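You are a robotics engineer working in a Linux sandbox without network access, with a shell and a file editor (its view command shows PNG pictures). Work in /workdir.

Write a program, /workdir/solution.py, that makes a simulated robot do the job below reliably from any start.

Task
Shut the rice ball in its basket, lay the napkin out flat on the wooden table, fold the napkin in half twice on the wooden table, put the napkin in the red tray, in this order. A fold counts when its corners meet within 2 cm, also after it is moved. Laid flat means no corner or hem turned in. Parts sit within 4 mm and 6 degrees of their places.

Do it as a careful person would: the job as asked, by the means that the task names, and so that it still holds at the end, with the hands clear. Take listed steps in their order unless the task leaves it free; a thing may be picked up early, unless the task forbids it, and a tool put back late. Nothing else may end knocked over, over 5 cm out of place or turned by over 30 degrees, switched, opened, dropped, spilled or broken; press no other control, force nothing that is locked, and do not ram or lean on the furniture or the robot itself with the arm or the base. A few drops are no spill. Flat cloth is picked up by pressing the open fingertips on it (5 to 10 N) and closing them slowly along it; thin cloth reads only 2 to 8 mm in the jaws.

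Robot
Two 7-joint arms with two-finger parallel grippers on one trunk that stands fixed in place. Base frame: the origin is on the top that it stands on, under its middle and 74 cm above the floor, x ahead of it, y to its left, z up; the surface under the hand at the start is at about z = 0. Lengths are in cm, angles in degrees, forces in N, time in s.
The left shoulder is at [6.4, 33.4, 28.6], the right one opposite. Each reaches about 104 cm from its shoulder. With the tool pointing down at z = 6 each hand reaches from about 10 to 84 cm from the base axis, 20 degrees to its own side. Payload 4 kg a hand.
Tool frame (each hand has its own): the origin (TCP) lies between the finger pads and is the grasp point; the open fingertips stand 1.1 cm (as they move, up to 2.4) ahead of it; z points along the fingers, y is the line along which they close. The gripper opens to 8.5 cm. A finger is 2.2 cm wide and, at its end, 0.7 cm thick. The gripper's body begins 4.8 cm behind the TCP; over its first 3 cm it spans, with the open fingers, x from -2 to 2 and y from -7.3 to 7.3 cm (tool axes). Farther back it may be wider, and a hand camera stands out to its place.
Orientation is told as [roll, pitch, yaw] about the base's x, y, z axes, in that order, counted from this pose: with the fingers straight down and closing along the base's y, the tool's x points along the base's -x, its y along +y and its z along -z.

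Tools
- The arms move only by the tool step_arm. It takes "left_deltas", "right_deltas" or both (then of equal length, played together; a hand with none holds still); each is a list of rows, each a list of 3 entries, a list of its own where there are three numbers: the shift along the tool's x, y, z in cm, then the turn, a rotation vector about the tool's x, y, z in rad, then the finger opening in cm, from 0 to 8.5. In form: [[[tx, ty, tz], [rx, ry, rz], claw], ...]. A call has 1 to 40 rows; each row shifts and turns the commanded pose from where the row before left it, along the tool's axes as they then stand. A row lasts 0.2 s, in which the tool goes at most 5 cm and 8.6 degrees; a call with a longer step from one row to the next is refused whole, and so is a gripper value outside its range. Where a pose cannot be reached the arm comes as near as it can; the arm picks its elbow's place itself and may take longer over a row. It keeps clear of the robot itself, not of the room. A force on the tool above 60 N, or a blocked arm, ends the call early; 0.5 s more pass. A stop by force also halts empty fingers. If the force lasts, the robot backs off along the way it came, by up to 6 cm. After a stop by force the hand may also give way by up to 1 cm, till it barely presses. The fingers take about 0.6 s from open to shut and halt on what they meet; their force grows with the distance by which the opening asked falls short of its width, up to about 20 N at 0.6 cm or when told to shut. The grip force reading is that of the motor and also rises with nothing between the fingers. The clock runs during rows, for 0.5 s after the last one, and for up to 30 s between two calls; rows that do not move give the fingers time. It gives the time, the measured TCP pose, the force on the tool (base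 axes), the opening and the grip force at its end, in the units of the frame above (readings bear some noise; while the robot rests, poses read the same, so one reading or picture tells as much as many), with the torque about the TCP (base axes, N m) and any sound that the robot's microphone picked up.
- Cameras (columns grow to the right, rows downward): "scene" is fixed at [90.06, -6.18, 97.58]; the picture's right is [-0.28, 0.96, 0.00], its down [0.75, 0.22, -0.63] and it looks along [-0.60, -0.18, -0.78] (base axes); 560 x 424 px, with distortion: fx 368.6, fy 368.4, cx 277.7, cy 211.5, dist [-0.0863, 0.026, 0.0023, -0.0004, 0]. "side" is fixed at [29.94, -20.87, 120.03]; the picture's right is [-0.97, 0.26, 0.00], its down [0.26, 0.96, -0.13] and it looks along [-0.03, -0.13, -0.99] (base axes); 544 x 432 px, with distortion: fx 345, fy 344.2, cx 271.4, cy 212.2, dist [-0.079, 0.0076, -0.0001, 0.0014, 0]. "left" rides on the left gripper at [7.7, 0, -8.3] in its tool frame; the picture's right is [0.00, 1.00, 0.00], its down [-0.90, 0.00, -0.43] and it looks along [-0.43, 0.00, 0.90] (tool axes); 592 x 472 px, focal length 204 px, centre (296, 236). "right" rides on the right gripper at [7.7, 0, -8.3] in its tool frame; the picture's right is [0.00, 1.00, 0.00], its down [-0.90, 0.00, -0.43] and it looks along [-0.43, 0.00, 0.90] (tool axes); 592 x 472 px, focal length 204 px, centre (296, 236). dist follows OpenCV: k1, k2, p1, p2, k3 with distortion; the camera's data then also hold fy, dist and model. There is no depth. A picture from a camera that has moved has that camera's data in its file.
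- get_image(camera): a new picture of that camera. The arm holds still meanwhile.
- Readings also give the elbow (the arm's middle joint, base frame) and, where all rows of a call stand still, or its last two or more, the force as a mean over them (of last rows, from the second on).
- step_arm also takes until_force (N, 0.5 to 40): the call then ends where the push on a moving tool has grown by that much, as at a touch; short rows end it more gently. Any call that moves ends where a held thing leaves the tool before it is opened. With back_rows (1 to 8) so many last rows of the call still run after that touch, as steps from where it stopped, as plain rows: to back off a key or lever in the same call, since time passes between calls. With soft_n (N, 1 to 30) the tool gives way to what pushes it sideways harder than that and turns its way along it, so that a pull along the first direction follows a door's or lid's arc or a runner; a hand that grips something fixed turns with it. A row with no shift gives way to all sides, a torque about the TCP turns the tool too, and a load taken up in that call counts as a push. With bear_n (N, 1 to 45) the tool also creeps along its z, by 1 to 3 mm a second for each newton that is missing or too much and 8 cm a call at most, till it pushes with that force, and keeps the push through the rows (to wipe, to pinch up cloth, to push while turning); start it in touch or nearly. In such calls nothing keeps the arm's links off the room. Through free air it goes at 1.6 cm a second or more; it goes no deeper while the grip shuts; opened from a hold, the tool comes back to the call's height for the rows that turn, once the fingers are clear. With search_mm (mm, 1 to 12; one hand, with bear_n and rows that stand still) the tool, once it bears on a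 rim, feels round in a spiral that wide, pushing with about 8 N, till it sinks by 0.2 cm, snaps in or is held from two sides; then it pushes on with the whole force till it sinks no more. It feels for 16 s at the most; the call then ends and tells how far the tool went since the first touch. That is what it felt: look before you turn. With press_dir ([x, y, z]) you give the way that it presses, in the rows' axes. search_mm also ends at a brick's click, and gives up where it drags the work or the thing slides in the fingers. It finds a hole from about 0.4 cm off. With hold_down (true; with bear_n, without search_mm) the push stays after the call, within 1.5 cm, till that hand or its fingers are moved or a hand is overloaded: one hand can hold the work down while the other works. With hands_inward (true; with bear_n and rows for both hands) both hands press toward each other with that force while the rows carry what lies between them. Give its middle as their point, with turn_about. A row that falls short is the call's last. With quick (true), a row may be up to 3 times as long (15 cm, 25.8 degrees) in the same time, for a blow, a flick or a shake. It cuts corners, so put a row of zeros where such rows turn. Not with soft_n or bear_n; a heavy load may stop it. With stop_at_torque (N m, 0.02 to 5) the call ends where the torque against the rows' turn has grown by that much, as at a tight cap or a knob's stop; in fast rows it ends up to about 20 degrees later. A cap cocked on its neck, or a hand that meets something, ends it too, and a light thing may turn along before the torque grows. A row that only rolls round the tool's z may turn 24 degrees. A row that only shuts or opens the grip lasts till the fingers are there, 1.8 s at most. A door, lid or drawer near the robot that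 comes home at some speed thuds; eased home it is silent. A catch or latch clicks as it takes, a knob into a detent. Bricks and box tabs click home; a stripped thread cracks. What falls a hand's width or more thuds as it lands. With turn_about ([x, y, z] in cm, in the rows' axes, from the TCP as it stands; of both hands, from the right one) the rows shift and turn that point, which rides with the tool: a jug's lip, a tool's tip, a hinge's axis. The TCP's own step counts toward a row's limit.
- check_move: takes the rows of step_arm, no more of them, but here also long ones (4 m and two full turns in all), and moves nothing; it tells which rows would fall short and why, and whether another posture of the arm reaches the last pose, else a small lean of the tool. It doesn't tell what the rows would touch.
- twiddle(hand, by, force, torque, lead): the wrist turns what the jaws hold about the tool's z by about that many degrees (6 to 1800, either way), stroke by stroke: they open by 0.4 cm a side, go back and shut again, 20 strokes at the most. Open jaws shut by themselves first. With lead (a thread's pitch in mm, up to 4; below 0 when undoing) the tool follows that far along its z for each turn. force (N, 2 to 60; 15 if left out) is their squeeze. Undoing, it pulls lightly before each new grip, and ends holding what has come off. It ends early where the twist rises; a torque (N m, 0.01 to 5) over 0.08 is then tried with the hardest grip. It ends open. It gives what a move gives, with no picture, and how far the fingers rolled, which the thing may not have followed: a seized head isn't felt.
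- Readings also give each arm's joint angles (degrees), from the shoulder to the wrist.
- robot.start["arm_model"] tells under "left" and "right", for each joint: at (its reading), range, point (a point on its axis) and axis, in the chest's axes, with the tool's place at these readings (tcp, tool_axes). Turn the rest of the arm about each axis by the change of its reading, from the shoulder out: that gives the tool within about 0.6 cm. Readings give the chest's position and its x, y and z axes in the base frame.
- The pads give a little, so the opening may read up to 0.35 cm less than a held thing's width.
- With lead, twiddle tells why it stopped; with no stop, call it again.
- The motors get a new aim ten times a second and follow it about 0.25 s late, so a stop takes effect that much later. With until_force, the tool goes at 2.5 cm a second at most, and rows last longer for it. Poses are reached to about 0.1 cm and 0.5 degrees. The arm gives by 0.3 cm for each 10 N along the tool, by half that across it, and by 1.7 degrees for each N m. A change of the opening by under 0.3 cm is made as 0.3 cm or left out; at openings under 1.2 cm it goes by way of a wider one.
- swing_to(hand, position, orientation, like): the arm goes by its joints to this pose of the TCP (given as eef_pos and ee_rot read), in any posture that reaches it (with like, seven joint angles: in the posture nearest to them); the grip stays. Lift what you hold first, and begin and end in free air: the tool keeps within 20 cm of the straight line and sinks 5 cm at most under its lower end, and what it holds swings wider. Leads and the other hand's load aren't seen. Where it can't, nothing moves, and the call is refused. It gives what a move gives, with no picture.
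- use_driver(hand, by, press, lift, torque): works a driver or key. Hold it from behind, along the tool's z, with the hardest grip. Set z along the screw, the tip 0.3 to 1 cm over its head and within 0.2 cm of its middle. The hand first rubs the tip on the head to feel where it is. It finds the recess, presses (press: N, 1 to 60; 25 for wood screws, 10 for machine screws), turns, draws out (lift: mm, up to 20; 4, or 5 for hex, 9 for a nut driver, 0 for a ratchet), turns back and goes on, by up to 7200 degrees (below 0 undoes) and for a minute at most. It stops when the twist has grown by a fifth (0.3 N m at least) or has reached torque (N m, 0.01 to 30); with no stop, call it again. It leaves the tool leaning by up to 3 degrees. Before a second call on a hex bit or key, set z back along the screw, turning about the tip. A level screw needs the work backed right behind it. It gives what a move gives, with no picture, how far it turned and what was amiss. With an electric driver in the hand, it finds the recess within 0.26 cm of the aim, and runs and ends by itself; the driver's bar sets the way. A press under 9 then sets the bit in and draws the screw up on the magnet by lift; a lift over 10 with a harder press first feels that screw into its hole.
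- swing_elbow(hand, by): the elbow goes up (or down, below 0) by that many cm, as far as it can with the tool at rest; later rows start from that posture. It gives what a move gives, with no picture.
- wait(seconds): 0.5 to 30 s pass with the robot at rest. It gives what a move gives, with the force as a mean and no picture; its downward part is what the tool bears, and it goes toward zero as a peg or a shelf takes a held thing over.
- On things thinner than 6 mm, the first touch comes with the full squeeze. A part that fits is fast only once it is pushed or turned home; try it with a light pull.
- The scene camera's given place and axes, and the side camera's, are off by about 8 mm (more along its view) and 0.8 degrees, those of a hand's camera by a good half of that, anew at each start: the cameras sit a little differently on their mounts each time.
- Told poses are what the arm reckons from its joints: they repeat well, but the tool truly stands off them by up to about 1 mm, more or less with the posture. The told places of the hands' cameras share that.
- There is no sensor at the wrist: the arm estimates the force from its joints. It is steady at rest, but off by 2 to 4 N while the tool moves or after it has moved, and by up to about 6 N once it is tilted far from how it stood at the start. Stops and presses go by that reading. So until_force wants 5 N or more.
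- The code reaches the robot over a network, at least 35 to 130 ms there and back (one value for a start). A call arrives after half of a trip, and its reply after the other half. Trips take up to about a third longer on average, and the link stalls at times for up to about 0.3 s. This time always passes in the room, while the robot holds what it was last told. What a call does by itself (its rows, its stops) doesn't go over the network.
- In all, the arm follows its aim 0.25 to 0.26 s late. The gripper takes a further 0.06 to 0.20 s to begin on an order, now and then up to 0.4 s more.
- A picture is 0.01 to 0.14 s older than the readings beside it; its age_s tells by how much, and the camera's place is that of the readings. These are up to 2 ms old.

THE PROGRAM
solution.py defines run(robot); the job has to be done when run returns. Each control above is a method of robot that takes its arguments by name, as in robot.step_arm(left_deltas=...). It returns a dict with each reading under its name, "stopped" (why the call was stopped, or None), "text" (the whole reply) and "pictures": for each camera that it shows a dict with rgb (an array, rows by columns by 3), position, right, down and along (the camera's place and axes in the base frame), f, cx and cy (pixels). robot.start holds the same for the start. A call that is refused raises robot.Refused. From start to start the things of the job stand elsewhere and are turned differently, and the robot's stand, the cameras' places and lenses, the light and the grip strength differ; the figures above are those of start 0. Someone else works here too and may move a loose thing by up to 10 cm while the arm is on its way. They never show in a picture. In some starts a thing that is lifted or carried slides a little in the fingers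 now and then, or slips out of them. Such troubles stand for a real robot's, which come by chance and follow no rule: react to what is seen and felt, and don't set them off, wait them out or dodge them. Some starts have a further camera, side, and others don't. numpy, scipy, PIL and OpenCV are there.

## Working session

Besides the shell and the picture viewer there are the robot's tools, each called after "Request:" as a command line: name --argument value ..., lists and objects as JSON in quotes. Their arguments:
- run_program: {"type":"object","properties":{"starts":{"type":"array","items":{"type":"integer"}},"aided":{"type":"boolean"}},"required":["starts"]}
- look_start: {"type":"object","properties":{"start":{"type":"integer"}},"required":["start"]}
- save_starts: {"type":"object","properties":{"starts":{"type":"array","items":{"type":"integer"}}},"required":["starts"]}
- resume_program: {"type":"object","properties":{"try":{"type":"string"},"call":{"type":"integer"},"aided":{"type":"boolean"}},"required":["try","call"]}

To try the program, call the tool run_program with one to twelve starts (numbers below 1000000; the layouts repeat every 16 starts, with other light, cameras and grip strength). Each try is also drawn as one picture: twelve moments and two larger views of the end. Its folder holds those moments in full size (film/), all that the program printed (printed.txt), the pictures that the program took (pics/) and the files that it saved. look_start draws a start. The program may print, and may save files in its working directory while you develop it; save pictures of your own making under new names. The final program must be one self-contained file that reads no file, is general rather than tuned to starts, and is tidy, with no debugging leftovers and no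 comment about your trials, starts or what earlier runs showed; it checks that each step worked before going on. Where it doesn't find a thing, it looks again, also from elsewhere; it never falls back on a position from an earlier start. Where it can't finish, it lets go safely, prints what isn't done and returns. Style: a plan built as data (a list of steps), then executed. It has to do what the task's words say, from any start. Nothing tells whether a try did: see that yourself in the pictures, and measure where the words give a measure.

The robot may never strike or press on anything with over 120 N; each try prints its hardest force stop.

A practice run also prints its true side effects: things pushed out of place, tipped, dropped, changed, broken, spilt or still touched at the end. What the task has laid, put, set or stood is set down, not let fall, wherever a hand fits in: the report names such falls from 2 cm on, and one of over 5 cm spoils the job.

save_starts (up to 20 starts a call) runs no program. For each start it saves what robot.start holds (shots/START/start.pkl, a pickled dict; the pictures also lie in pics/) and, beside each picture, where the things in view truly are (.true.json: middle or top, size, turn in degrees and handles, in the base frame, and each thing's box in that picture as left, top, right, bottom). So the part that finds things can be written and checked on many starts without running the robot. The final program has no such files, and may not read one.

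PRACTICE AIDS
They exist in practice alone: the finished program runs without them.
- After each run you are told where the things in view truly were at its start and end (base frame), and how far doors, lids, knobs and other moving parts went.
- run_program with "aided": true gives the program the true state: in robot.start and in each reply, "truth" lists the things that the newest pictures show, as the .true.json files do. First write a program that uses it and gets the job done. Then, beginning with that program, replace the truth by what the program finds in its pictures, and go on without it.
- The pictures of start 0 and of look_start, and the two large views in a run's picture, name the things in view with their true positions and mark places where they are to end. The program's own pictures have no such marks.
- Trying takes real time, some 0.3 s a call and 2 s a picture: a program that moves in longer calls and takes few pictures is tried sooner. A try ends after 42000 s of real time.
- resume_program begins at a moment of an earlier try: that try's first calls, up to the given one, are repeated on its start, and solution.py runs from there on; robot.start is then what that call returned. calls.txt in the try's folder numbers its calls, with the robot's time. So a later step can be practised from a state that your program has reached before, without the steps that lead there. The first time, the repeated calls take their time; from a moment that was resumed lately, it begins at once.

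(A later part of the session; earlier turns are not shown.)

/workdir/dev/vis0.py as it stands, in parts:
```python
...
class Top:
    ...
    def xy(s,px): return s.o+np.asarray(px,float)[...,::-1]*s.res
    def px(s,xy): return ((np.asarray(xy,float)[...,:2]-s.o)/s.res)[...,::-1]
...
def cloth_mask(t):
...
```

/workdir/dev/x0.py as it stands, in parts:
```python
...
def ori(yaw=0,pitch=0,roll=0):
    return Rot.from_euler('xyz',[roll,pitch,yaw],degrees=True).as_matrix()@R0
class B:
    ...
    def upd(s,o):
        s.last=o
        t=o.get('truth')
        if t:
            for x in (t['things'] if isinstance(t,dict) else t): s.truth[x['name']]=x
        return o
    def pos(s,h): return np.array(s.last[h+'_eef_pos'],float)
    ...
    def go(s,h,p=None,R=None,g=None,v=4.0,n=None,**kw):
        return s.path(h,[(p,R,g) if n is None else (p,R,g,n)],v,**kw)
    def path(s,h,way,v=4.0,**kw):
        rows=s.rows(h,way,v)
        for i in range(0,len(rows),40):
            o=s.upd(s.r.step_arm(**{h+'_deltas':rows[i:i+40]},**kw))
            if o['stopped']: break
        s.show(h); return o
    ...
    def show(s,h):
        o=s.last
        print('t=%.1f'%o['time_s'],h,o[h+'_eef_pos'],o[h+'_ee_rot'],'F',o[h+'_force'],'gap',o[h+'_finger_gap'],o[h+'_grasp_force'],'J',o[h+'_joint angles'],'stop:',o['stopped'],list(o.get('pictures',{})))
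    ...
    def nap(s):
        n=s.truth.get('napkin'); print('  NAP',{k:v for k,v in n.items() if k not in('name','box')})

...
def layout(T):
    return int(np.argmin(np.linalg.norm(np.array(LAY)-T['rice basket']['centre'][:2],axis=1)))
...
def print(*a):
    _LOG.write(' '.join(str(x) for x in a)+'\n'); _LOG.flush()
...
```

View /workdir/v/a.png

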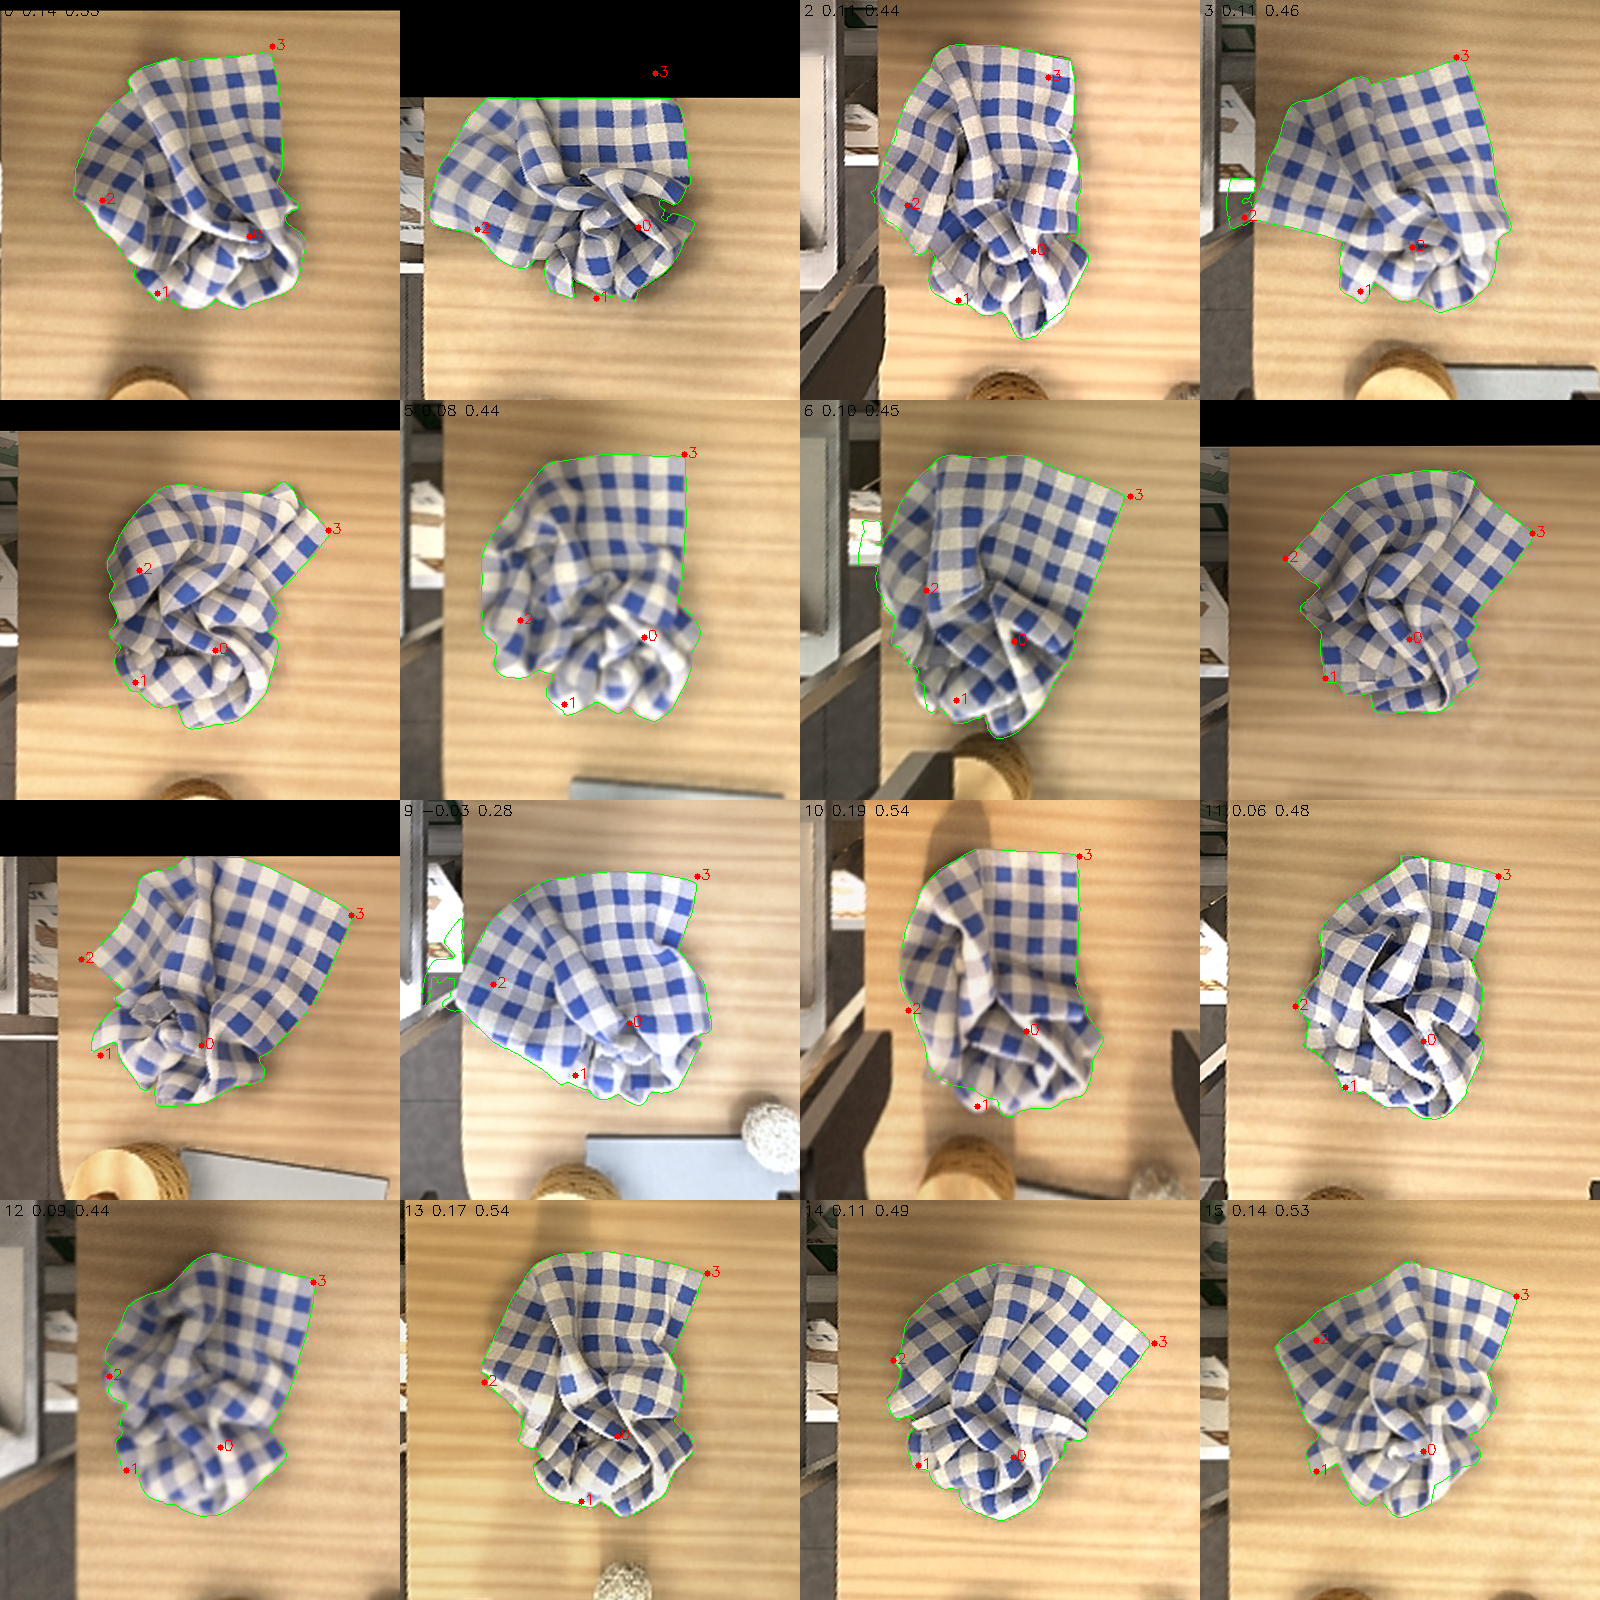

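```bash
cd /workdir && cat >> dev/vis0.py <<'E'
CHECK=2.0
def outline(t,m,step=0.1):
    c=max(cv2.findContours(m,cv2.RETR_EXTERNAL,cv2.CHAIN_APPROX_NONE)[0],key=len)[:,0].astype(float)
    p=t.xy(c)
    if np.sum(p[:,0]*np.roll(p[:,1],-1)-p[:,1]*np.roll(p[:,0],-1))<0: p=p[::-1]
    from scipy.ndimage import gaussian_filter1d
    p=gaussian_filter1d(p,1.5,axis=0,mode='wrap'); p=np.vstack([p,p[:1]])
    s=np.r_[0,np.cumsum(np.linalg.norm(np.diff(p,axis=0),axis=1))]; u=np.arange(0,s[-1],step)
    return np.c_[np.interp(u,s,p[:,0]),np.interp(u,s,p[:,1])]
def line_fit(p):
    c=p.mean(0); _,sv,vt=np.linalg.svd(p-c,full_matrices=False); d=vt[0]
    return c,(d if d@(p[-1]-p[0])>0 else -d),sv[1]/np.sqrt(len(p))
def cross(a,b): return a[...,0]*b[...,1]-a[...,1]*b[...,0]
def sample(t,img,P):
    q=t.px(P).astype(np.float32); return cv2.remap(img,q[...,0],q[...,1],cv2.INTER_LINEAR)
def weave_match(t,tip,u,v,size=5.6):
    g=np.arange(0.3,size,0.2); a,b=np.meshgrid(g,g,indexing='ij')
    s=-sample(t,t.warm,tip+a[...,None]*u+b[...,None]*v); s=s-s.mean(); s/=np.linalg.norm(s)+1e-9
    best=(-1,None)
    for i in (0,1):
        for j in (0,1):
            p=(a//CHECK+i)%2; q=(b//CHECK+j)%2; w=0.25*(p+q)+0.5*p*q
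            w=w-w.mean(); best=max(best,(float((w*s).sum()/np.linalg.norm(w)),(i,j)))
    return best
def corners(t,m):
    p=outline(t,m); n=len(p); out=[]
    f=np.roll(p,-25,0)-p; b=p-np.roll(p,25,0); turn=np.degrees(np.arctan2(cross(b,f),(b*f).sum(1)))
    for i in range(n):
        if turn[i]<45 or turn[i]<turn[(i+np.arange(-15,16))%n].max(): continue
        c1,u,r1=line_fit(p[(i+np.arange(6,50))%n]); c2,v,r2=line_fit(p[(i-np.arange(6,50))%n])
        ang=np.degrees(np.arctan2(cross(u,v),u@v))
        if not 25<ang<140: continue
        tip=c1+u*cross(c2-c1,v)/cross(u,v)
        if np.linalg.norm(tip-p[i])>1.0: tip=p[i]
        sc,kind=weave_match(t,tip,u,v)
        run=[]
        for sgn,d in ((1,u),(-1,v)):
            q=p[(i+sgn*np.arange(5,340))%n]-tip; off=np.abs(cross(q,d))>0.35+0.06*(q@d)
            run.append(float((q@d)[np.argmax(off)-1]) if off[5:].any() and not off[0] else (33. if not off.any() else 0.))
        out.append(dict(tip=tip,u=u,v=v,angle=ang,score=sc,kind=kind,run=run,rough=max(r1,r2)))
    return sorted(out,key=lambda c:-c['score'])
def draw(t,m,cs,extra=()):
    im=t.rgb[...,::-1].copy()
    cv2.drawContours(im,cv2.findContours(m,cv2.RETR_EXTERNAL,cv2.CHAIN_APPROX_NONE)[0],-1,(0,255,0),1)
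    I=lambda p:tuple(int(x) for x in t.px(p).round())
    for c in cs:
        col=(255,0,255) if c['score']>0.7 else (0,200,255)
        for d,r in zip((c['u'],c['v']),c['run']): cv2.line(im,I(c['tip']),I(c['tip']+d*r),col,1)
        cv2.putText(im,'%.2f %d%d'%(c['score'],*c['kind']),I(c['tip']),0,.4,(0,0,0),1)
    for i,c in enumerate(extra): cv2.circle(im,I(c),3,(0,0,255),-1); cv2.putText(im,str(i),I(np.array(c[:2])+[1.5,.3]),0,.5,(0,0,255),1)
    return im
E
cat > dev/t1.py <<'E'
import pickle,json,glob,numpy as np,cv2
exec(open('dev/vis0.py').read())
for s in range(20):
    d=pickle.load(open(f'shots/{s}/start.pkl','rb'))
    n=[t for t in json.load(open(f'shots/{s}/pics/000_right.true.json'))['things'] if t['name']=='napkin'][0]
    t=Top(d['pictures']['right'],n['centre'],20)
    m=cloth_mask(t); cs=corners(t,m); oc=np.array(n['own_corners'])[:,:2]
    print(s,' | '.join('%.2f %s a%.0f run%.0f,%.0f c%d:%.1f'%(c['score'],c['kind'],c['angle'],*c['run'],np.argmin(np.linalg.norm(oc-c['tip'],axis=1)),np.min(np.linalg.norm(oc-c['tip'],axis=1))) for c in cs[:3]))
E
python3 dev/t1.py
```

```text
0 0.41 (0, 0) a134 run14,9 c3:13.4 | 0.36 (1, 0) a93 run15,12 c3:0.5 | 0.10 (1, 1) a130 run14,7 c2:3.1
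1 0.63 (0, 1) a124 run8,5 c1:3.1 | 0.53 (1, 1) a99 run21,9 c3:3.5 | 0.46 (0, 1) a91 run7,8 c2:5.3
2 0.64 (1, 0) a105 run12,25 c3:3.0 | 0.50 (0, 0) a122 run11,11 c3:10.9 | 0.39 (1, 1) a138 run1,8 c0:5.5
3 0.57 (1, 0) a90 run10,18 c3:0.7 | 0.43 (0, 0) a128 run10,18 c2:11.9 | 0.32 (0, 0) a102 run1,0 c1:1.1
4 0.65 (1, 0) a92 run7,9 c3:0.5 | 0.25 (1, 0) a138 run5,6 c1:1.6 | 0.13 (0, 0) a121 run0,6 c3:5.9
5 0.67 (1, 0) a92 run14,17 c3:0.3 | 0.32 (0, 0) a94 run5,10 c2:6.3 | 0.20 (1, 1) a95 run5,0 c1:1.2
6 0.78 (1, 0) a91 run13,26 c3:0.4 | 0.37 (0, 1) a118 run1,1 c1:5.6 | 0.19 (0, 1) a136 run0,6 c1:2.9
7 0.65 (1, 0) a91 run12,13 c3:0.4 | 0.62 (0, 0) a91 run4,12 c2:0.2 | 0.59 (1, 0) a118 run6,6 c1:0.3
8 0.52 (1, 0) a94 run14,14 c3:0.5 | 0.49 (0, 0) a90 run5,8 c2:0.7 | 0.44 (0, 1) a133 run6,0 c0:7.0
9 0.50 (0, 0) a132 run18,0 c2:4.8 | 0.46 (1, 0) a85 run10,8 c3:0.6 | 0.24 (0, 0) a139 run5,8 c0:8.2
10 0.46 (1, 0) a95 run12,17 c3:0.3 | 0.15 (1, 1) a135 run8,0 c1:3.1 | 0.13 (0, 0) a126 run7,8 c0:8.6
11 0.51 (0, 0) a130 run12,9 c3:9.0 | 0.40 (1, 0) a85 run10,11 c3:0.5 | 0.21 (1, 1) a139 run5,5 c2:1.0
12 0.65 (1, 0) a93 run12,13 c3:0.4 | 0.32 (0, 1) a118 run5,9 c0:6.5 | 0.22 (1, 1) a125 run8,5 c1:1.9
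13 0.35 (0, 1) a134 run0,2 c1:5.0 | 0.35 (1, 0) a83 run12,10 c3:0.2 | 0.22 (1, 1) a119 run5,9 c0:7.7
14 0.61 (1, 0) a91 run13,24 c3:0.2 | 0.52 (1, 0) a118 run0,4 c2:4.2 | 0.33 (1, 0) a127 run5,4 c1:1.2
15 0.57 (0, 0) a132 run16,12 c3:11.4 | 0.55 (1, 0) a137 run1,6 c0:5.7 | 0.49 (0, 1) a123 run1,1 c0:7.0
16 0.52 (1, 0) a94 run15,11 c3:0.5 | 0.09 (1, 1) a136 run0,7 c0:5.7
17 0.79 (0, 0) a105 run16,12 c3:2.1 | 0.59 (0, 1) a132 run7,5 c1:6.3 | 0.30 (1, 1) a92 run5,12 c2:2.5
18 0.61 (0, 1) a134 run10,1 c1:6.3 | 0.46 (1, 0) a97 run13,11 c3:3.7 | 0.33 (1, 0) a106 run5,5 c2:1.8
19 0.60 (1, 0) a90 run10,13 c3:0.9 | 0.39 (0, 1) a115 run6,7 c0:6.2 | 0.37 (0, 0) a129 run11,11 c2:11.8
```

```bash
cd /workdir && cat > dev/t2.py <<'E'
import pickle,json,glob,numpy as np,cv2
exec(open('dev/vis0.py').read())
ims=[]
for s in [0,3,6,7,14]:
    d=pickle.load(open(f'shots/{s}/start.pkl','rb'))
    n=[t for t in json.load(open(f'shots/{s}/pics/000_right.true.json'))['things'] if t['name']=='napkin'][0]
    t=Top(d['pictures']['right'],n['centre'],20)
    m=cloth_mask(t); cs=corners(t,m); oc=np.array(n['own_corners'])[:,:2]
    c=min(cs,key=lambda c:np.linalg.norm(c['tip']-oc[3]))
    g=np.arange(-1,11,1/25); a,b=np.meshgrid(g,g,indexing='ij')
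    im=sample(t,t.rgb,c['tip']+a[...,None]*c['u']+b[...,None]*c['v'])[...,::-1].copy()
    for k in range(0,11):
        cv2.line(im,(25+25*k,0),(25+25*k,18),(0,0,255),1); cv2.line(im,(0,25+25*k),(18,25+25*k),(0,0,255),1)
    ims.append(im)
cv2.imwrite('v/a.png',np.hstack(ims))
E
python3 dev/t2.py
```

```text
(no output)
```

View /workdir/v/a.png

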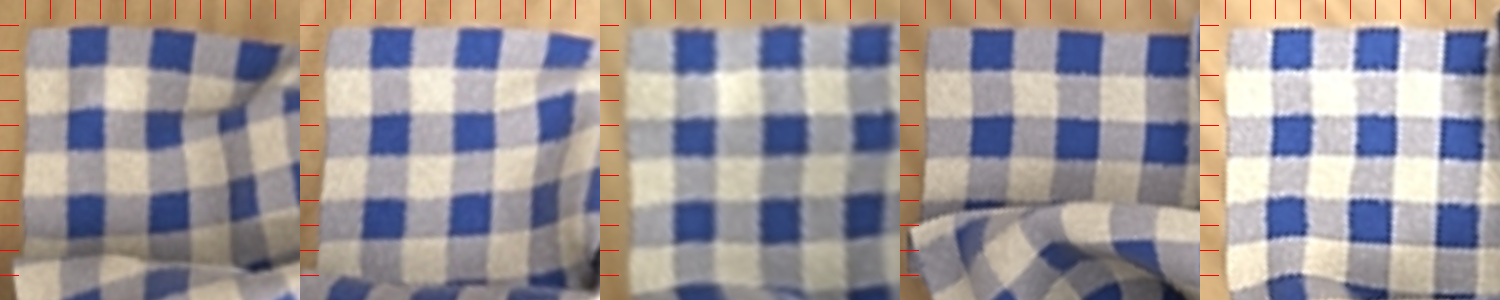

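```bash
cd /workdir && sed -i 's/^CHECK=2.0/CHECK=1.72/; s/size=5.6/size=5.1/' dev/vis0.py && python3 dev/t1.py | cut -c1-110 | head -16
cat >> dev/x0.py <<'E'
BASE={'left':np.array([6.,33]),'right':np.array([6.,-33])}
def unit(v): v=np.asarray(v,float); return v/np.linalg.norm(v)
def deg(v): return float(np.degrees(np.arctan2(v[1],v[0])))
def dirv(a): return np.array([np.cos(np.radians(a)),np.sin(np.radians(a))])
def near_yaw(a,ref): return (a-ref+90)%180-90+ref
def down(h,xy,yaw,z=2.5):
    """tool pose with the fingertips at xy, leaning about the closing line if the spot is near the arm's own base"""
    for t in (0,5,-5,10,-10,15,-15,20,-20,25,-25,30,-30):
        R=Rot.from_rotvec(np.r_[dirv(yaw+90),0]*np.radians(t)).as_matrix()@ori(yaw)
        p=np.r_[xy,z-2.45]-R[:,2]*2.45+[0,0,1.1*abs(np.sin(np.radians(t)))]
        w=p-R[:,2]*31-np.r_[BASE[h],28.6]
        if np.linalg.norm(w)>26.0: break
    return p,R
def tipdir(b,h): return b.R(h)[:,2]
def sweep(b,ways,speed=3.0,gap=None,**kw):
    """ways: {hand:[(p,R),...]} equal length; eased in and out as a whole"""
    K={h:[(b.pos(h),b.R(h))]+[(np.array(p,float),R) for p,R in w] for h,w in ways.items()}
    n=len(next(iter(K.values()))); cost=[0]
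    for i in range(1,n):
        cost.append(cost[-1]+max(1e-3,max(max(np.linalg.norm(k[i][0]-k[i-1][0])/speed,np.degrees(Rot.from_matrix(k[i-1][1].T@k[i][1]).magnitude())/7.5) for k in K.values())))
    N=int(np.ceil(cost[-1]))+2; w=np.minimum(1,np.minimum(np.arange(1,N+1),np.arange(N,0,-1))/3.); s=np.minimum(np.cumsum(w)/w.sum()*cost[-1],cost[-1])
    if np.diff(np.r_[0,s]).max()>1.1:
        N+=1; w=np.minimum(1,np.minimum(np.arange(1,N+1),np.arange(N,0,-1))/3.); s=np.minimum(np.cumsum(w)/w.sum()*cost[-1],cost[-1])
    rows={}
    for h,k in K.items():
        P=np.array([x[0] for x in k]); S=Slerp(cost,Rot.from_matrix([x[1] for x in k]))
        rows[h]=b.rows(h,[([np.interp(u,cost,P[:,j]) for j in range(3)],S(u).as_matrix(),gap,1) for u in s])
    return play(b,rows,**kw)
def play(b,rows,**kw):
    N=len(next(iter(rows.values())))
    for i in range(0,N,40):
        o=b.upd(b.r.step_arm(**{h+'_deltas':r[i:i+40] for h,r in rows.items()},**kw))
        if o['stopped']: break
    for h in rows: b.show(h)
    return o
def grip(b,hands,gaps,**kw):
    return play(b,{h:b.rows(h,[(None,None,float(g),1) for g in gaps]) for h in hands},**kw)
def pinch(b,T,g0=5,F=7,step=0.5):
    """T: {hand:(xy,yaw)}"""
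    z0={5:3.0}.get(g0,3.0)
    sweep(b,{h:[down(h,xy,yaw,z0+5),down(h,xy,yaw,z0)] for h,(xy,yaw) in T.items()},4.0,g0)
    grip(b,T,[g0]*4,bear_n=F)
    for k in range(3):
        g=min(b.last[h+'_finger_gap'] for h in T) if k else g0
        o=grip(b,T,list(np.arange(g-step,0.1,-step))+[0,0],bear_n=F)
        if not o['stopped']: break
def look(b,h,xy,height=38,yaw=0,pitch=8):
    R=ori(yaw,pitch); cam=np.r_[np.array(xy)-dirv(yaw)*0.0,height]
    sweep(b,{h:[(cam-R@[7.7,0,-8.3],R)]},4.5)
    return b.pic(h)
def save(name,im): cv2.imwrite(name+'.png',im)
def shift_tray(b):
    tr=b.truth['red tray']; c=np.array(tr['centre']); a=(tr['yaw']+45)%90-45
    n=np.array([-np.sin(np.radians(a)),np.cos(np.radians(a)),0]); p=c-n*12.3
    edge=b.truth['wooden table']['top'][1]+69.5; half=12.5*(abs(n[0])+abs(n[1]))
    b.go('left',[p[0],p[1],10],ori(a),4); b.go('left',[p[0],p[1],3.4],v=2)
    b.path('left',[(None,None,0,1),(None,None,0,1)])
    b.go('left',[p[0],p[1]+min(edge-half-2,half+12)-c[1],3.4],v=3)
    b.go('left',g=5,n=1); b.go('left',b.pos('left')+[0,0,8])
def survey(b,pic,centre,half,name):
    t=Top(pic,centre,half); m=cloth_mask(t); cs=corners(t,m); oc=np.array(b.truth['napkin']['own_corners'])
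    save(name,draw(t,m,cs,oc)); b.nap()
    return t,m,cs,oc
def nearest(cs,p): return min(cs,key=lambda c:np.linalg.norm(c['tip']-p[:2]))
E
sed -i "s/if k not in('name','box')})/if k in('own_corners','lies_open','top_z')})/" dev/x0.py
cat > dev/e4.py <<'E'
def corner_grip(c,ref,inset=4.5):
    d=unit(c['u']+c['v']); return c['tip']+d*inset,near_yaw(deg(d),ref)
def run(robot):
    b=B(robot); T=b.truth; L=layout(T); t0=time.time()
    shift_tray(b)
    b.go('left',[36,22,25],ori(0))
    pic=look(b,'right',np.array(T['napkin']['centre'][:2])+[-3,3],34)
    t,m,cs,oc=survey(b,pic,T['napkin']['centre'],22,'s0')
    c=nearest(cs,oc[3]); e,f=(c['v'],c['u']) if abs(c['v'][0])>abs(c['u'][0]) else (c['u'],c['v'])
    if L%2==0: q=c['tip']+e*8+f*2.0; yaw=near_yaw(deg(e),0)
    else: q=c['tip']+e*7+f*1.6; yaw=near_yaw(deg(f),60)
    pinch(b,{'right':(q,yaw)}); b.pic('right')
    R=ori(yaw)
    sweep(b,{'right':[([q[0],q[1],20],R),([q[0]+3,q[1]+6,50],R),([27,-48,50],R),([33,-2,48],R)]},4.0); b.nap()
    sweep(b,{'right':[([33,-2,42],R),([33,-16,27],R),([33,-30,17],R)]},3.0); b.nap()
    pic=look(b,'left',[27,0],30)
    t,m,cs,oc=survey(b,pic,[33,-8],20,'s1'); b.pic('scene')
    k=int(np.argmax(oc[:,1])); c=nearest(cs,oc[k]); print('A',k,c)
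    p,yl=corner_grip(c,70)
    pinch(b,{'left':(p,yl)}); b.pic('left')
    RL=ori(yl)
    sweep(b,{'left':[([p[0],p[1],10],RL),([40,0,36],RL),([47,0,36],RL)],'right':[([33,-30,22],R),([40,-31,36],R),([47,-31,36],R)]},3.0); b.nap(); b.pic('scene')
    sweep(b,{'left':[([47,0,29],RL),([36,0,16],RL),down('left',[23,0],yl,5)],'right':[([47,-31,29],R),([36,-31,16],R),down('right',[23,-31],yaw,6)]},3.0); b.nap()
    grip(b,['right'],[5,5]); sweep(b,{'right':[(b.pos('right')+[2,0,10],b.R('right'))]})
    pic=look(b,'right',[33,-20],34)
    t,m,cs,oc=survey(b,pic,[35,-18],25,'s2')
    k2=max([(k+1)%4,(k+3)%4],key=lambda i:oc[i][0]); c=nearest(cs,oc[k2]); print('D',k2,c)
    p2,yr=corner_grip(c,0)
    pinch(b,{'right':(p2,yr)}); b.pic('right')
    pl=b.pos('left'); turn=-90-deg(p2-pl[:2]); print('turn',turn,'span',np.linalg.norm(p2-pl[:2]))
    W=25.0; mid=(pl[:2]+p2)/2; a0=deg(p2-pl[:2]); wl=[];wr=[]
    for fr,z in ((0,10),(0.3,25),(0.7,35),(1,38)):
        mm=mid+(np.array([25,-14])-mid)*fr; d=dirv(a0+turn*fr)*W/2
        wl.append((np.r_[mm-d,z],ori(yl+turn*fr))); wr.append((np.r_[mm+d,z],ori(yr+turn*fr)))
    sweep(b,{'left':wl,'right':wr},3.0); b.nap(); b.pic('scene')
    RL,RR=ori(yl+turn),ori(yr+turn); yl_,yr_=-14+W/2,-14-W/2
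    prof=[(20,32),(24,26),(34,14),(44,6),(48,3.2)]
    sweep(b,{'left':[([x,yl_,z],RL) for x,z in prof],'right':[([x,yr_,z],RR) for x,z in prof]},3.0); b.nap()
    grip(b,['left','right'],[2,4,5,5])
    sweep(b,{'left':[(b.pos('left')+[0,0,10],RL),([36,22,25],ori(0))],'right':[(b.pos('right')+[0,0,10],RR),([40,-20,25],ori(0))]},4.5)
    pic=look(b,'right',[31,-14],38)
    survey(b,pic,[35,-14],25,'s3')
    print('real',time.time()-t0)
E
cat dev/x0.py dev/vis0.py dev/e4.py > solution.py
```

```text
0 0.88 (1, 0) a93 run15,12 c3:0.5 | 0.20 (0, 1) a130 run14,7 c2:3.1 | 0.18 (0, 0) a134 run14,9 c3:13.4
1 0.45 (1, 0) a107 run1,0 c1:3.1 | 0.39 (0, 1) a124 run8,5 c1:3.1 | 0.33 (1, 1) a99 run21,9 c3:3.5
2 0.71 (1, 0) a105 run12,25 c3:3.0 | 0.46 (0, 0) a122 run11,11 c3:10.9 | 0.41 (0, 1) a125 run2,1 c2:3.8
3 0.92 (1, 0) a90 run10,18 c3:0.7 | 0.34 (1, 0) a85 run7,5 c2:1.9 | 0.32 (1, 0) a102 run1,0 c1:1.1
4 0.65 (1, 0) a92 run7,9 c3:0.5 | 0.36 (1, 0) a138 run5,6 c1:1.6 | 0.09 (1, 0) a121 run0,6 c3:5.9
5 0.88 (1, 0) a92 run14,17 c3:0.3 | 0.39 (0, 0) a94 run5,10 c2:6.3 | 0.30 (1, 1) a108 run0,1 c1:1.5
6 0.85 (1, 0) a91 run13,26 c3:0.4 | 0.37 (0, 1) a118 run1,1 c1:5.6 | 0.16 (1, 1) a134 run1,3 c2:7.5
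7 0.93 (0, 0) a91 run4,12 c2:0.2 | 0.92 (1, 0) a91 run12,13 c3:0.4 | 0.44 (1, 0) a118 run6,6 c1:0.3
8 0.91 (1, 0) a94 run14,14 c3:0.5 | 0.89 (0, 0) a90 run5,8 c2:0.7 | 0.41 (0, 1) a133 run6,0 c0:7.0
9 0.86 (1, 0) a85 run10,8 c3:0.6 | 0.25 (0, 0) a132 run18,0 c2:4.8 | 0.15 (0, 1) a139 run5,8 c0:8.2
10 0.88 (1, 0) a95 run12,17 c3:0.3 | 0.29 (0, 0) a126 run7,8 c0:8.6 | 0.18 (1, 0) a139 run7,6 c0:7.5
11 0.88 (1, 0) a85 run10,11 c3:0.5 | 0.44 (0, 0) a130 run12,9 c3:9.0 | 0.21 (1, 0) a139 run5,5 c2:1.0
12 0.88 (1, 0) a93 run12,13 c3:0.4 | 0.60 (0, 1) a118 run5,9 c0:6.5 | 0.23 (1, 0) a125 run8,5 c1:1.9
13 0.81 (1, 0) a83 run12,10 c3:0.2 | 0.45 (0, 1) a134 run0,2 c1:5.0 | 0.43 (0, 0) a114 run7,13 c2:1.3
14 0.90 (1, 0) a91 run13,24 c3:0.2 | 0.44 (1, 0) a127 run5,4 c1:1.2 | 0.33 (1, 0) a118 run0,4 c2:4.2
15 0.78 (1, 0) a92 run12,10 c3:0.2 | 0.71 (0, 0) a101 run11,16 c2:4.3 | 0.68 (0, 0) a132 run16,12 c3:11.4
```

Request:
run_program --starts '[0,1,3,5,6,7,8,10]' --aided true

```text
start 0: the program ran to its end; ended at 84 s after 40 calls; force stops 0; side effects: rice tray was pushed out of place; picture: runs/005_start0/film.png
truly, at the start (base frame, cm): rice basket middle [42.8, -52.2, 4.0], turned 108.0 degrees; sticky rice ball middle [53.8, -67.6, 2.8], turned 100.0 degrees; woven lid middle [36.8, -77.9, 3.7], turned -43.0 degrees; napkin middle [16.2, -72.6, 1.8], its own corners [[19.8, -67.7, 0.1], [25.5, -76.9, 1.8], [16.2, -82.4, 0.1], [0.8, -65.4, 0.2]], 35% lying open; wooden table top [16.5, -22.5, 0.0], turned -90.0 degrees; rice tray top [35.7, 5.5, 0.4], turned 95.0 degrees; rice board middle [45.1, -74.0, 0.5], turned 78.0 degrees; red tray middle [35.7, 5.5, 1.0], turned 95.0 degrees
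truly, at the end (base frame, cm): rice basket middle [42.8, -52.2, 4.0], turned 108.0 degrees; sticky rice ball middle [53.8, -67.6, 2.8], turned 100.0 degrees; woven lid middle [36.8, -77.9, 3.7], turned -43.0 degrees; napkin middle [27.0, -12.7, 1.0], its own corners [[27.3, -1.9, 0.1], [40.9, 0.5, 0.1], [34.8, -29.2, 1.4], [21.2, -23.5, 0.1]], 55% lying open; wooden table top [16.5, -22.5, 0.0], turned -90.0 degrees; rice tray top [35.6, 25.6, 0.4], turned 95.0 degrees; red tray middle [35.6, 25.6, 1.0], turned 95.0 degrees

start 1: the program ran to its end; ended at 99 s after 40 calls; force stops 0; side effects: rice tray was pushed out of place; picture: runs/005_start1/film.png
truly, at the start (base frame, cm): rice basket middle [45.5, -45.8, 4.0], turned -148.0 degrees; sticky rice ball middle [55.3, -66.9, 2.2], turned -6.0 degrees; woven lid middle [43.1, -77.4, 3.6], turned -57.0 degrees; napkin middle [18.8, -71.6, 1.8], its own corners [[21.5, -67.8, 0.1], [28.6, -72.0, 2.2], [21.7, -83.9, 0.1], [6.1, -66.1, 0.1]], 37% lying open; wooden table top [16.5, -17.5, 0.0], turned -90.0 degrees; rice tray top [38.3, 9.1, 0.4], turned 78.0 degrees; red tray middle [38.3, 9.1, 1.0], turned 78.0 degrees; rice board middle [47.2, -65.7, 0.5], turned 82.0 degrees
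truly, at the end (base frame, cm): rice basket middle [45.5, -45.8, 4.0], turned -148.0 degrees; sticky rice ball middle [55.3, -66.9, 2.2], turned -6.0 degrees; woven lid middle [43.1, -77.4, 3.6], turned -57.0 degrees; napkin middle [23.7, -11.8, 1.1], its own corners [[25.8, 2.8, 1.4], [33.6, 2.6, 1.6], [34.4, -26.4, 1.2], [16.0, -24.5, 0.1]], 40% lying open; wooden table top [16.5, -17.5, 0.0], turned -90.0 degrees; rice tray top [38.2, 26.8, 0.4], turned 78.0 degrees; red tray middle [38.2, 26.8, 1.0], turned 78.0 degrees

start 3: the program ran to its end; ended at 86 s after 40 calls; force stops 0; side effects: rice tray was pushed out of place; picture: runs/005_start3/film.png
truly, at the start (base frame, cm): rice basket middle [45.6, -49.8, 4.0], turned -93.0 degrees; sticky rice ball middle [44.6, -64.0, 3.2], turned -109.0 degrees; woven lid middle [38.7, -77.8, 3.9], turned 124.0 degrees; napkin middle [20.2, -77.7, 1.7], its own corners [[24.9, -76.5, 0.1], [29.3, -81.7, 1.8], [21.9, -93.3, 0.1], [5.9, -72.1, 0.1]], 34% lying open; wooden table top [16.5, -22.5, 0.0], turned -90.0 degrees; rice tray top [35.6, 5.2, 0.4], turned 79.0 degrees; rice board middle [41.5, -69.5, 0.5], turned 90.0 degrees; red tray middle [35.6, 5.2, 1.0], turned 79.0 degrees
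truly, at the end (base frame, cm): rice basket middle [45.6, -49.8, 4.0], turned -93.0 degrees; sticky rice ball middle [44.6, -64.0, 3.2], turned -109.0 degrees; woven lid middle [38.7, -77.8, 3.9], turned 124.0 degrees; napkin middle [27.5, -12.4, 0.6], its own corners [[41.0, -11.1, 0.1], [20.8, 6.8, 0.1], [37.6, -3.1, 0.1], [19.3, -30.2, 0.1]], 43% lying open; wooden table top [16.5, -22.5, 0.0], turned -90.0 degrees; rice tray top [35.5, 26.6, 0.4], turned 79.0 degrees; red tray middle [35.5, 26.6, 1.0], turned 79.0 degrees

start 5: the program ran to its end; ended at 84 s after 40 calls; force stops 0; side effects: rice tray was pushed out of place; picture: runs/005_start5/film.png
truly, at the start (base frame, cm): rice basket middle [50.1, -52.0, 4.0], turned 79.0 degrees; sticky rice ball middle [44.7, -42.6, 2.2], turned 94.0 degrees; woven lid middle [44.7, -75.7, 4.0], turned -74.0 degrees; napkin middle [19.9, -77.2, 1.8], its own corners [[23.6, -72.8, 0.1], [30.3, -80.8, 1.0], [21.9, -85.2, 0.1], [5.3, -68.8, 0.1]], 34% lying open; wooden table top [16.5, -22.5, 0.0], turned -90.0 degrees; rice tray top [33.1, 2.4, 0.4], turned 67.0 degrees; red tray middle [33.1, 2.4, 1.0], turned 67.0 degrees; rice board middle [43.1, -69.9, 0.5], turned 85.0 degrees
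truly, at the end (base frame, cm): rice basket middle [50.1, -52.0, 4.0], turned 79.0 degrees; sticky rice ball middle [44.7, -42.6, 2.2], turned 94.0 degrees; woven lid middle [44.7, -75.7, 4.0], turned -74.0 degrees; napkin middle [20.0, -9.7, 1.3], its own corners [[25.3, 6.7, 0.4], [28.4, -2.3, 0.1], [20.0, -27.9, 0.1], [20.2, -15.6, 0.1]], 24% lying open; wooden table top [16.5, -22.5, 0.0], turned -90.0 degrees; rice tray top [33.1, 28.2, 0.4], turned 67.0 degrees

start 6: the program crashed; ended at 34 s after 17 calls; force stops 0; side effects: rice tray was pushed out of place; napkin is still touched; picture: runs/005_start6/film.png
truly, at the start (base frame, cm): rice basket middle [46.8, -57.5, 4.0], turned 9.0 degrees; sticky rice ball middle [45.7, -91.1, 2.7], turned 2.0 degrees; woven lid middle [34.7, -87.6, 3.5], turned 172.0 degrees; napkin middle [17.7, -86.9, 1.8], its own corners [[21.8, -85.5, 0.1], [27.7, -91.3, 1.3], [16.7, -94.3, 0.1], [7.3, -73.9, 0.1]], 34% lying open; wooden table top [16.5, -27.5, 0.0], turned -90.0 degrees; rice tray top [37.0, -2.8, 0.4], turned 107.0 degrees; red tray middle [37.0, -2.8, 1.0], turned 107.0 degrees
truly, at the end (base frame, cm): rice basket middle [46.8, -57.5, 4.0], turned 9.0 degrees; sticky rice ball middle [45.7, -91.1, 2.7], turned 2.0 degrees; woven lid middle [34.7, -87.6, 3.5], turned 172.0 degrees; napkin middle [30.4, -22.8, 26.9], its own corners [[30.4, -18.0, 22.6], [29.7, -28.6, 5.3], [25.4, -18.5, 14.2], [26.5, -18.2, 43.1]], 12% lying open; wooden table top [16.5, -27.5, 0.0], turned -90.0 degrees; rice tray top [36.9, 24.3, 0.4], turned 107.0 degrees; red tray middle [36.9, 24.3, 1.0], turned 107.0 degrees
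Traceback (most recent call last):
  File "solution.py", line 246, in run
    t,m,cs,oc=survey(b,pic,[33,-8],20,'s1'); b.pic('scene')
              ~~~~~~^^^^^^^^^^^^^^^^^^^^^^^
  File "solution.py", line 134, in survey
    t=Top(pic,centre,half); m=cloth_mask(t); cs=corners(t,m); oc=np.array(b.truth['napkin']['own_corners'])
                                                ~~~~~~~^^^^^
  File "solution.py", line 204, in corners
    p=outline(t,m); n=len(p); out=[]
  File "solution.py", line 181, in outline
    c=max(cv2.findContours(m,cv2.RETR_EXTERNAL,cv2.CHAIN_APPROX_NONE)[0],key=len)[:,0].astype(float)
      ~~~^^^^^^^^^^^^^^^^^^^^^^^^^^^^^^^^^^^^^^^^^^^^^^^^^^^^^^^^^^^^^^^^^^^^^^^^
ValueError: max() iterable argument is empty

start 7: the program ran to its end; ended at 98 s after 40 calls; force stops 0; side effects: rice tray was pushed out of place; picture: runs/005_start7/film.png
truly, at the start (base frame, cm): rice basket middle [46.9, -50.3, 4.0], turned -159.0 degrees; sticky rice ball middle [43.5, -64.8, 3.2], turned -84.0 degrees; woven lid middle [37.5, -82.7, 3.6], turned 156.0 degrees; napkin middle [11.8, -75.6, 1.5], its own corners [[15.7, -74.7, 0.1], [19.6, -83.1, 0.9], [7.6, -87.1, 0.1], [5.1, -62.4, 0.1]], 31% lying open; wooden table top [16.5, -22.5, 0.0], turned -90.0 degrees; rice tray top [33.0, 5.8, 0.4], turned 71.0 degrees; rice board middle [44.2, -73.2, 0.5], turned 76.0 degrees; red tray middle [33.0, 5.8, 1.0], turned 71.0 degrees
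truly, at the end (base frame, cm): rice basket middle [46.9, -50.3, 4.0], turned -159.0 degrees; sticky rice ball middle [43.5, -64.8, 3.2], turned -84.0 degrees; woven lid middle [37.5, -82.7, 3.6], turned 156.0 degrees; napkin middle [24.7, -8.0, 1.3], its own corners [[33.2, -23.5, 0.2], [32.2, -0.9, 0.1], [28.7, -3.8, 1.9], [25.4, -21.7, 0.2]], 32% lying open; wooden table top [16.5, -22.5, 0.0], turned -90.0 degrees; rice tray top [33.0, 27.9, 0.4], turned 71.0 degrees; red tray middle [33.0, 27.9, 1.0], turned 71.0 degrees

start 8: the program crashed; ended at 32 s after 17 calls; force stops 0; side effects: rice tray was pushed out of place; napkin is still touched; picture: runs/005_start8/film.png
truly, at the start (base frame, cm): rice basket middle [43.1, -49.0, 4.0], turned 123.0 degrees; sticky rice ball middle [48.7, -63.7, 3.2], turned 20.0 degrees; woven lid middle [40.3, -83.8, 3.6], turned 51.0 degrees; napkin middle [21.2, -77.9, 1.6], its own corners [[25.7, -77.8, 0.1], [26.7, -87.9, 1.8], [17.1, -89.8, 0.1], [12.7, -62.8, 0.3]], 36% lying open; wooden table top [16.5, -22.5, 0.0], turned -90.0 degrees; rice tray top [35.8, 3.7, 0.4], turned 58.0 degrees; red tray middle [35.8, 3.7, 1.0], turned 58.0 degrees; rice board middle [43.3, -70.4, 0.5], turned 82.0 degrees
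truly, at the end (base frame, cm): rice basket middle [43.1, -49.0, 4.0], turned 123.0 degrees; sticky rice ball middle [48.7, -63.7, 3.2], turned 20.0 degrees; woven lid middle [40.3, -83.8, 3.6], turned 51.0 degrees; napkin middle [31.5, -25.5, 29.1], its own corners [[36.3, -26.1, 25.3], [35.1, -21.6, 8.8], [26.1, -22.2, 14.1], [30.9, -22.9, 41.3]], 11% lying open; wooden table top [16.5, -22.5, 0.0], turned -90.0 degrees; rice tray top [35.9, 27.7, 0.4], turned 58.0 degrees; red tray middle [35.9, 27.7, 1.0], turned 58.0 degrees
Traceback (most recent call last):
  File "solution.py", line 246, in run
    t,m,cs,oc=survey(b,pic,[33,-8],20,'s1'); b.pic('scene')
              ~~~~~~^^^^^^^^^^^^^^^^^^^^^^^
  File "solution.py", line 134, in survey
    t=Top(pic,centre,half); m=cloth_mask(t); cs=corners(t,m); oc=np.array(b.truth['napkin']['own_corners'])
                                                ~~~~~~~^^^^^
  File "solution.py", line 204, in corners
    p=outline(t,m); n=len(p); out=[]
  File "solution.py", line 181, in outline
    c=max(cv2.findContours(m,cv2.RETR_EXTERNAL,cv2.CHAIN_APPROX_NONE)[0],key=len)[:,0].astype(float)
      ~~~^^^^^^^^^^^^^^^^^^^^^^^^^^^^^^^^^^^^^^^^^^^^^^^^^^^^^^^^^^^^^^^^^^^^^^^^
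ValueError: max() iterable argument is empty

start 10: the program ran to its end; ended at 90 s after 40 calls; force stops 0; side effects: rice tray was pushed out of place; picture: runs/005_start10/film.png
truly, at the start (base frame, cm): rice basket middle [46.6, -53.7, 4.0], turned -172.0 degrees; sticky rice ball middle [38.7, -68.2, 2.3], turned -171.0 degrees; woven lid middle [38.1, -87.2, 3.6], turned -131.0 degrees; napkin middle [19.4, -83.9, 1.7], its own corners [[22.5, -81.3, 0.1], [30.0, -86.2, 1.6], [20.4, -93.1, 0.1], [5.0, -76.0, 0.1]], 32% lying open; wooden table top [16.5, -27.5, 0.0], turned -90.0 degrees; rice tray top [39.9, -0.4, 0.4], turned 92.0 degrees; red tray middle [39.9, -0.4, 1.0], turned 92.0 degrees
truly, at the end (base frame, cm): rice basket middle [46.6, -53.7, 4.0], turned -172.0 degrees; sticky rice ball middle [38.7, -68.2, 2.3], turned -171.0 degrees; woven lid middle [38.1, -87.2, 3.6], turned -131.0 degrees; napkin middle [33.7, -28.3, 1.2], its own corners [[46.4, -30.8, 1.6], [31.0, -28.6, 0.1], [23.7, -29.3, 0.4], [22.0, -24.3, 0.1]], 31% lying open; wooden table top [16.5, -27.5, 0.0], turned -90.0 degrees; rice tray top [39.6, 25.0, 0.4], turned 92.0 degrees; red tray middle [39.6, 25.0, 1.0], turned 92.0 degrees
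```

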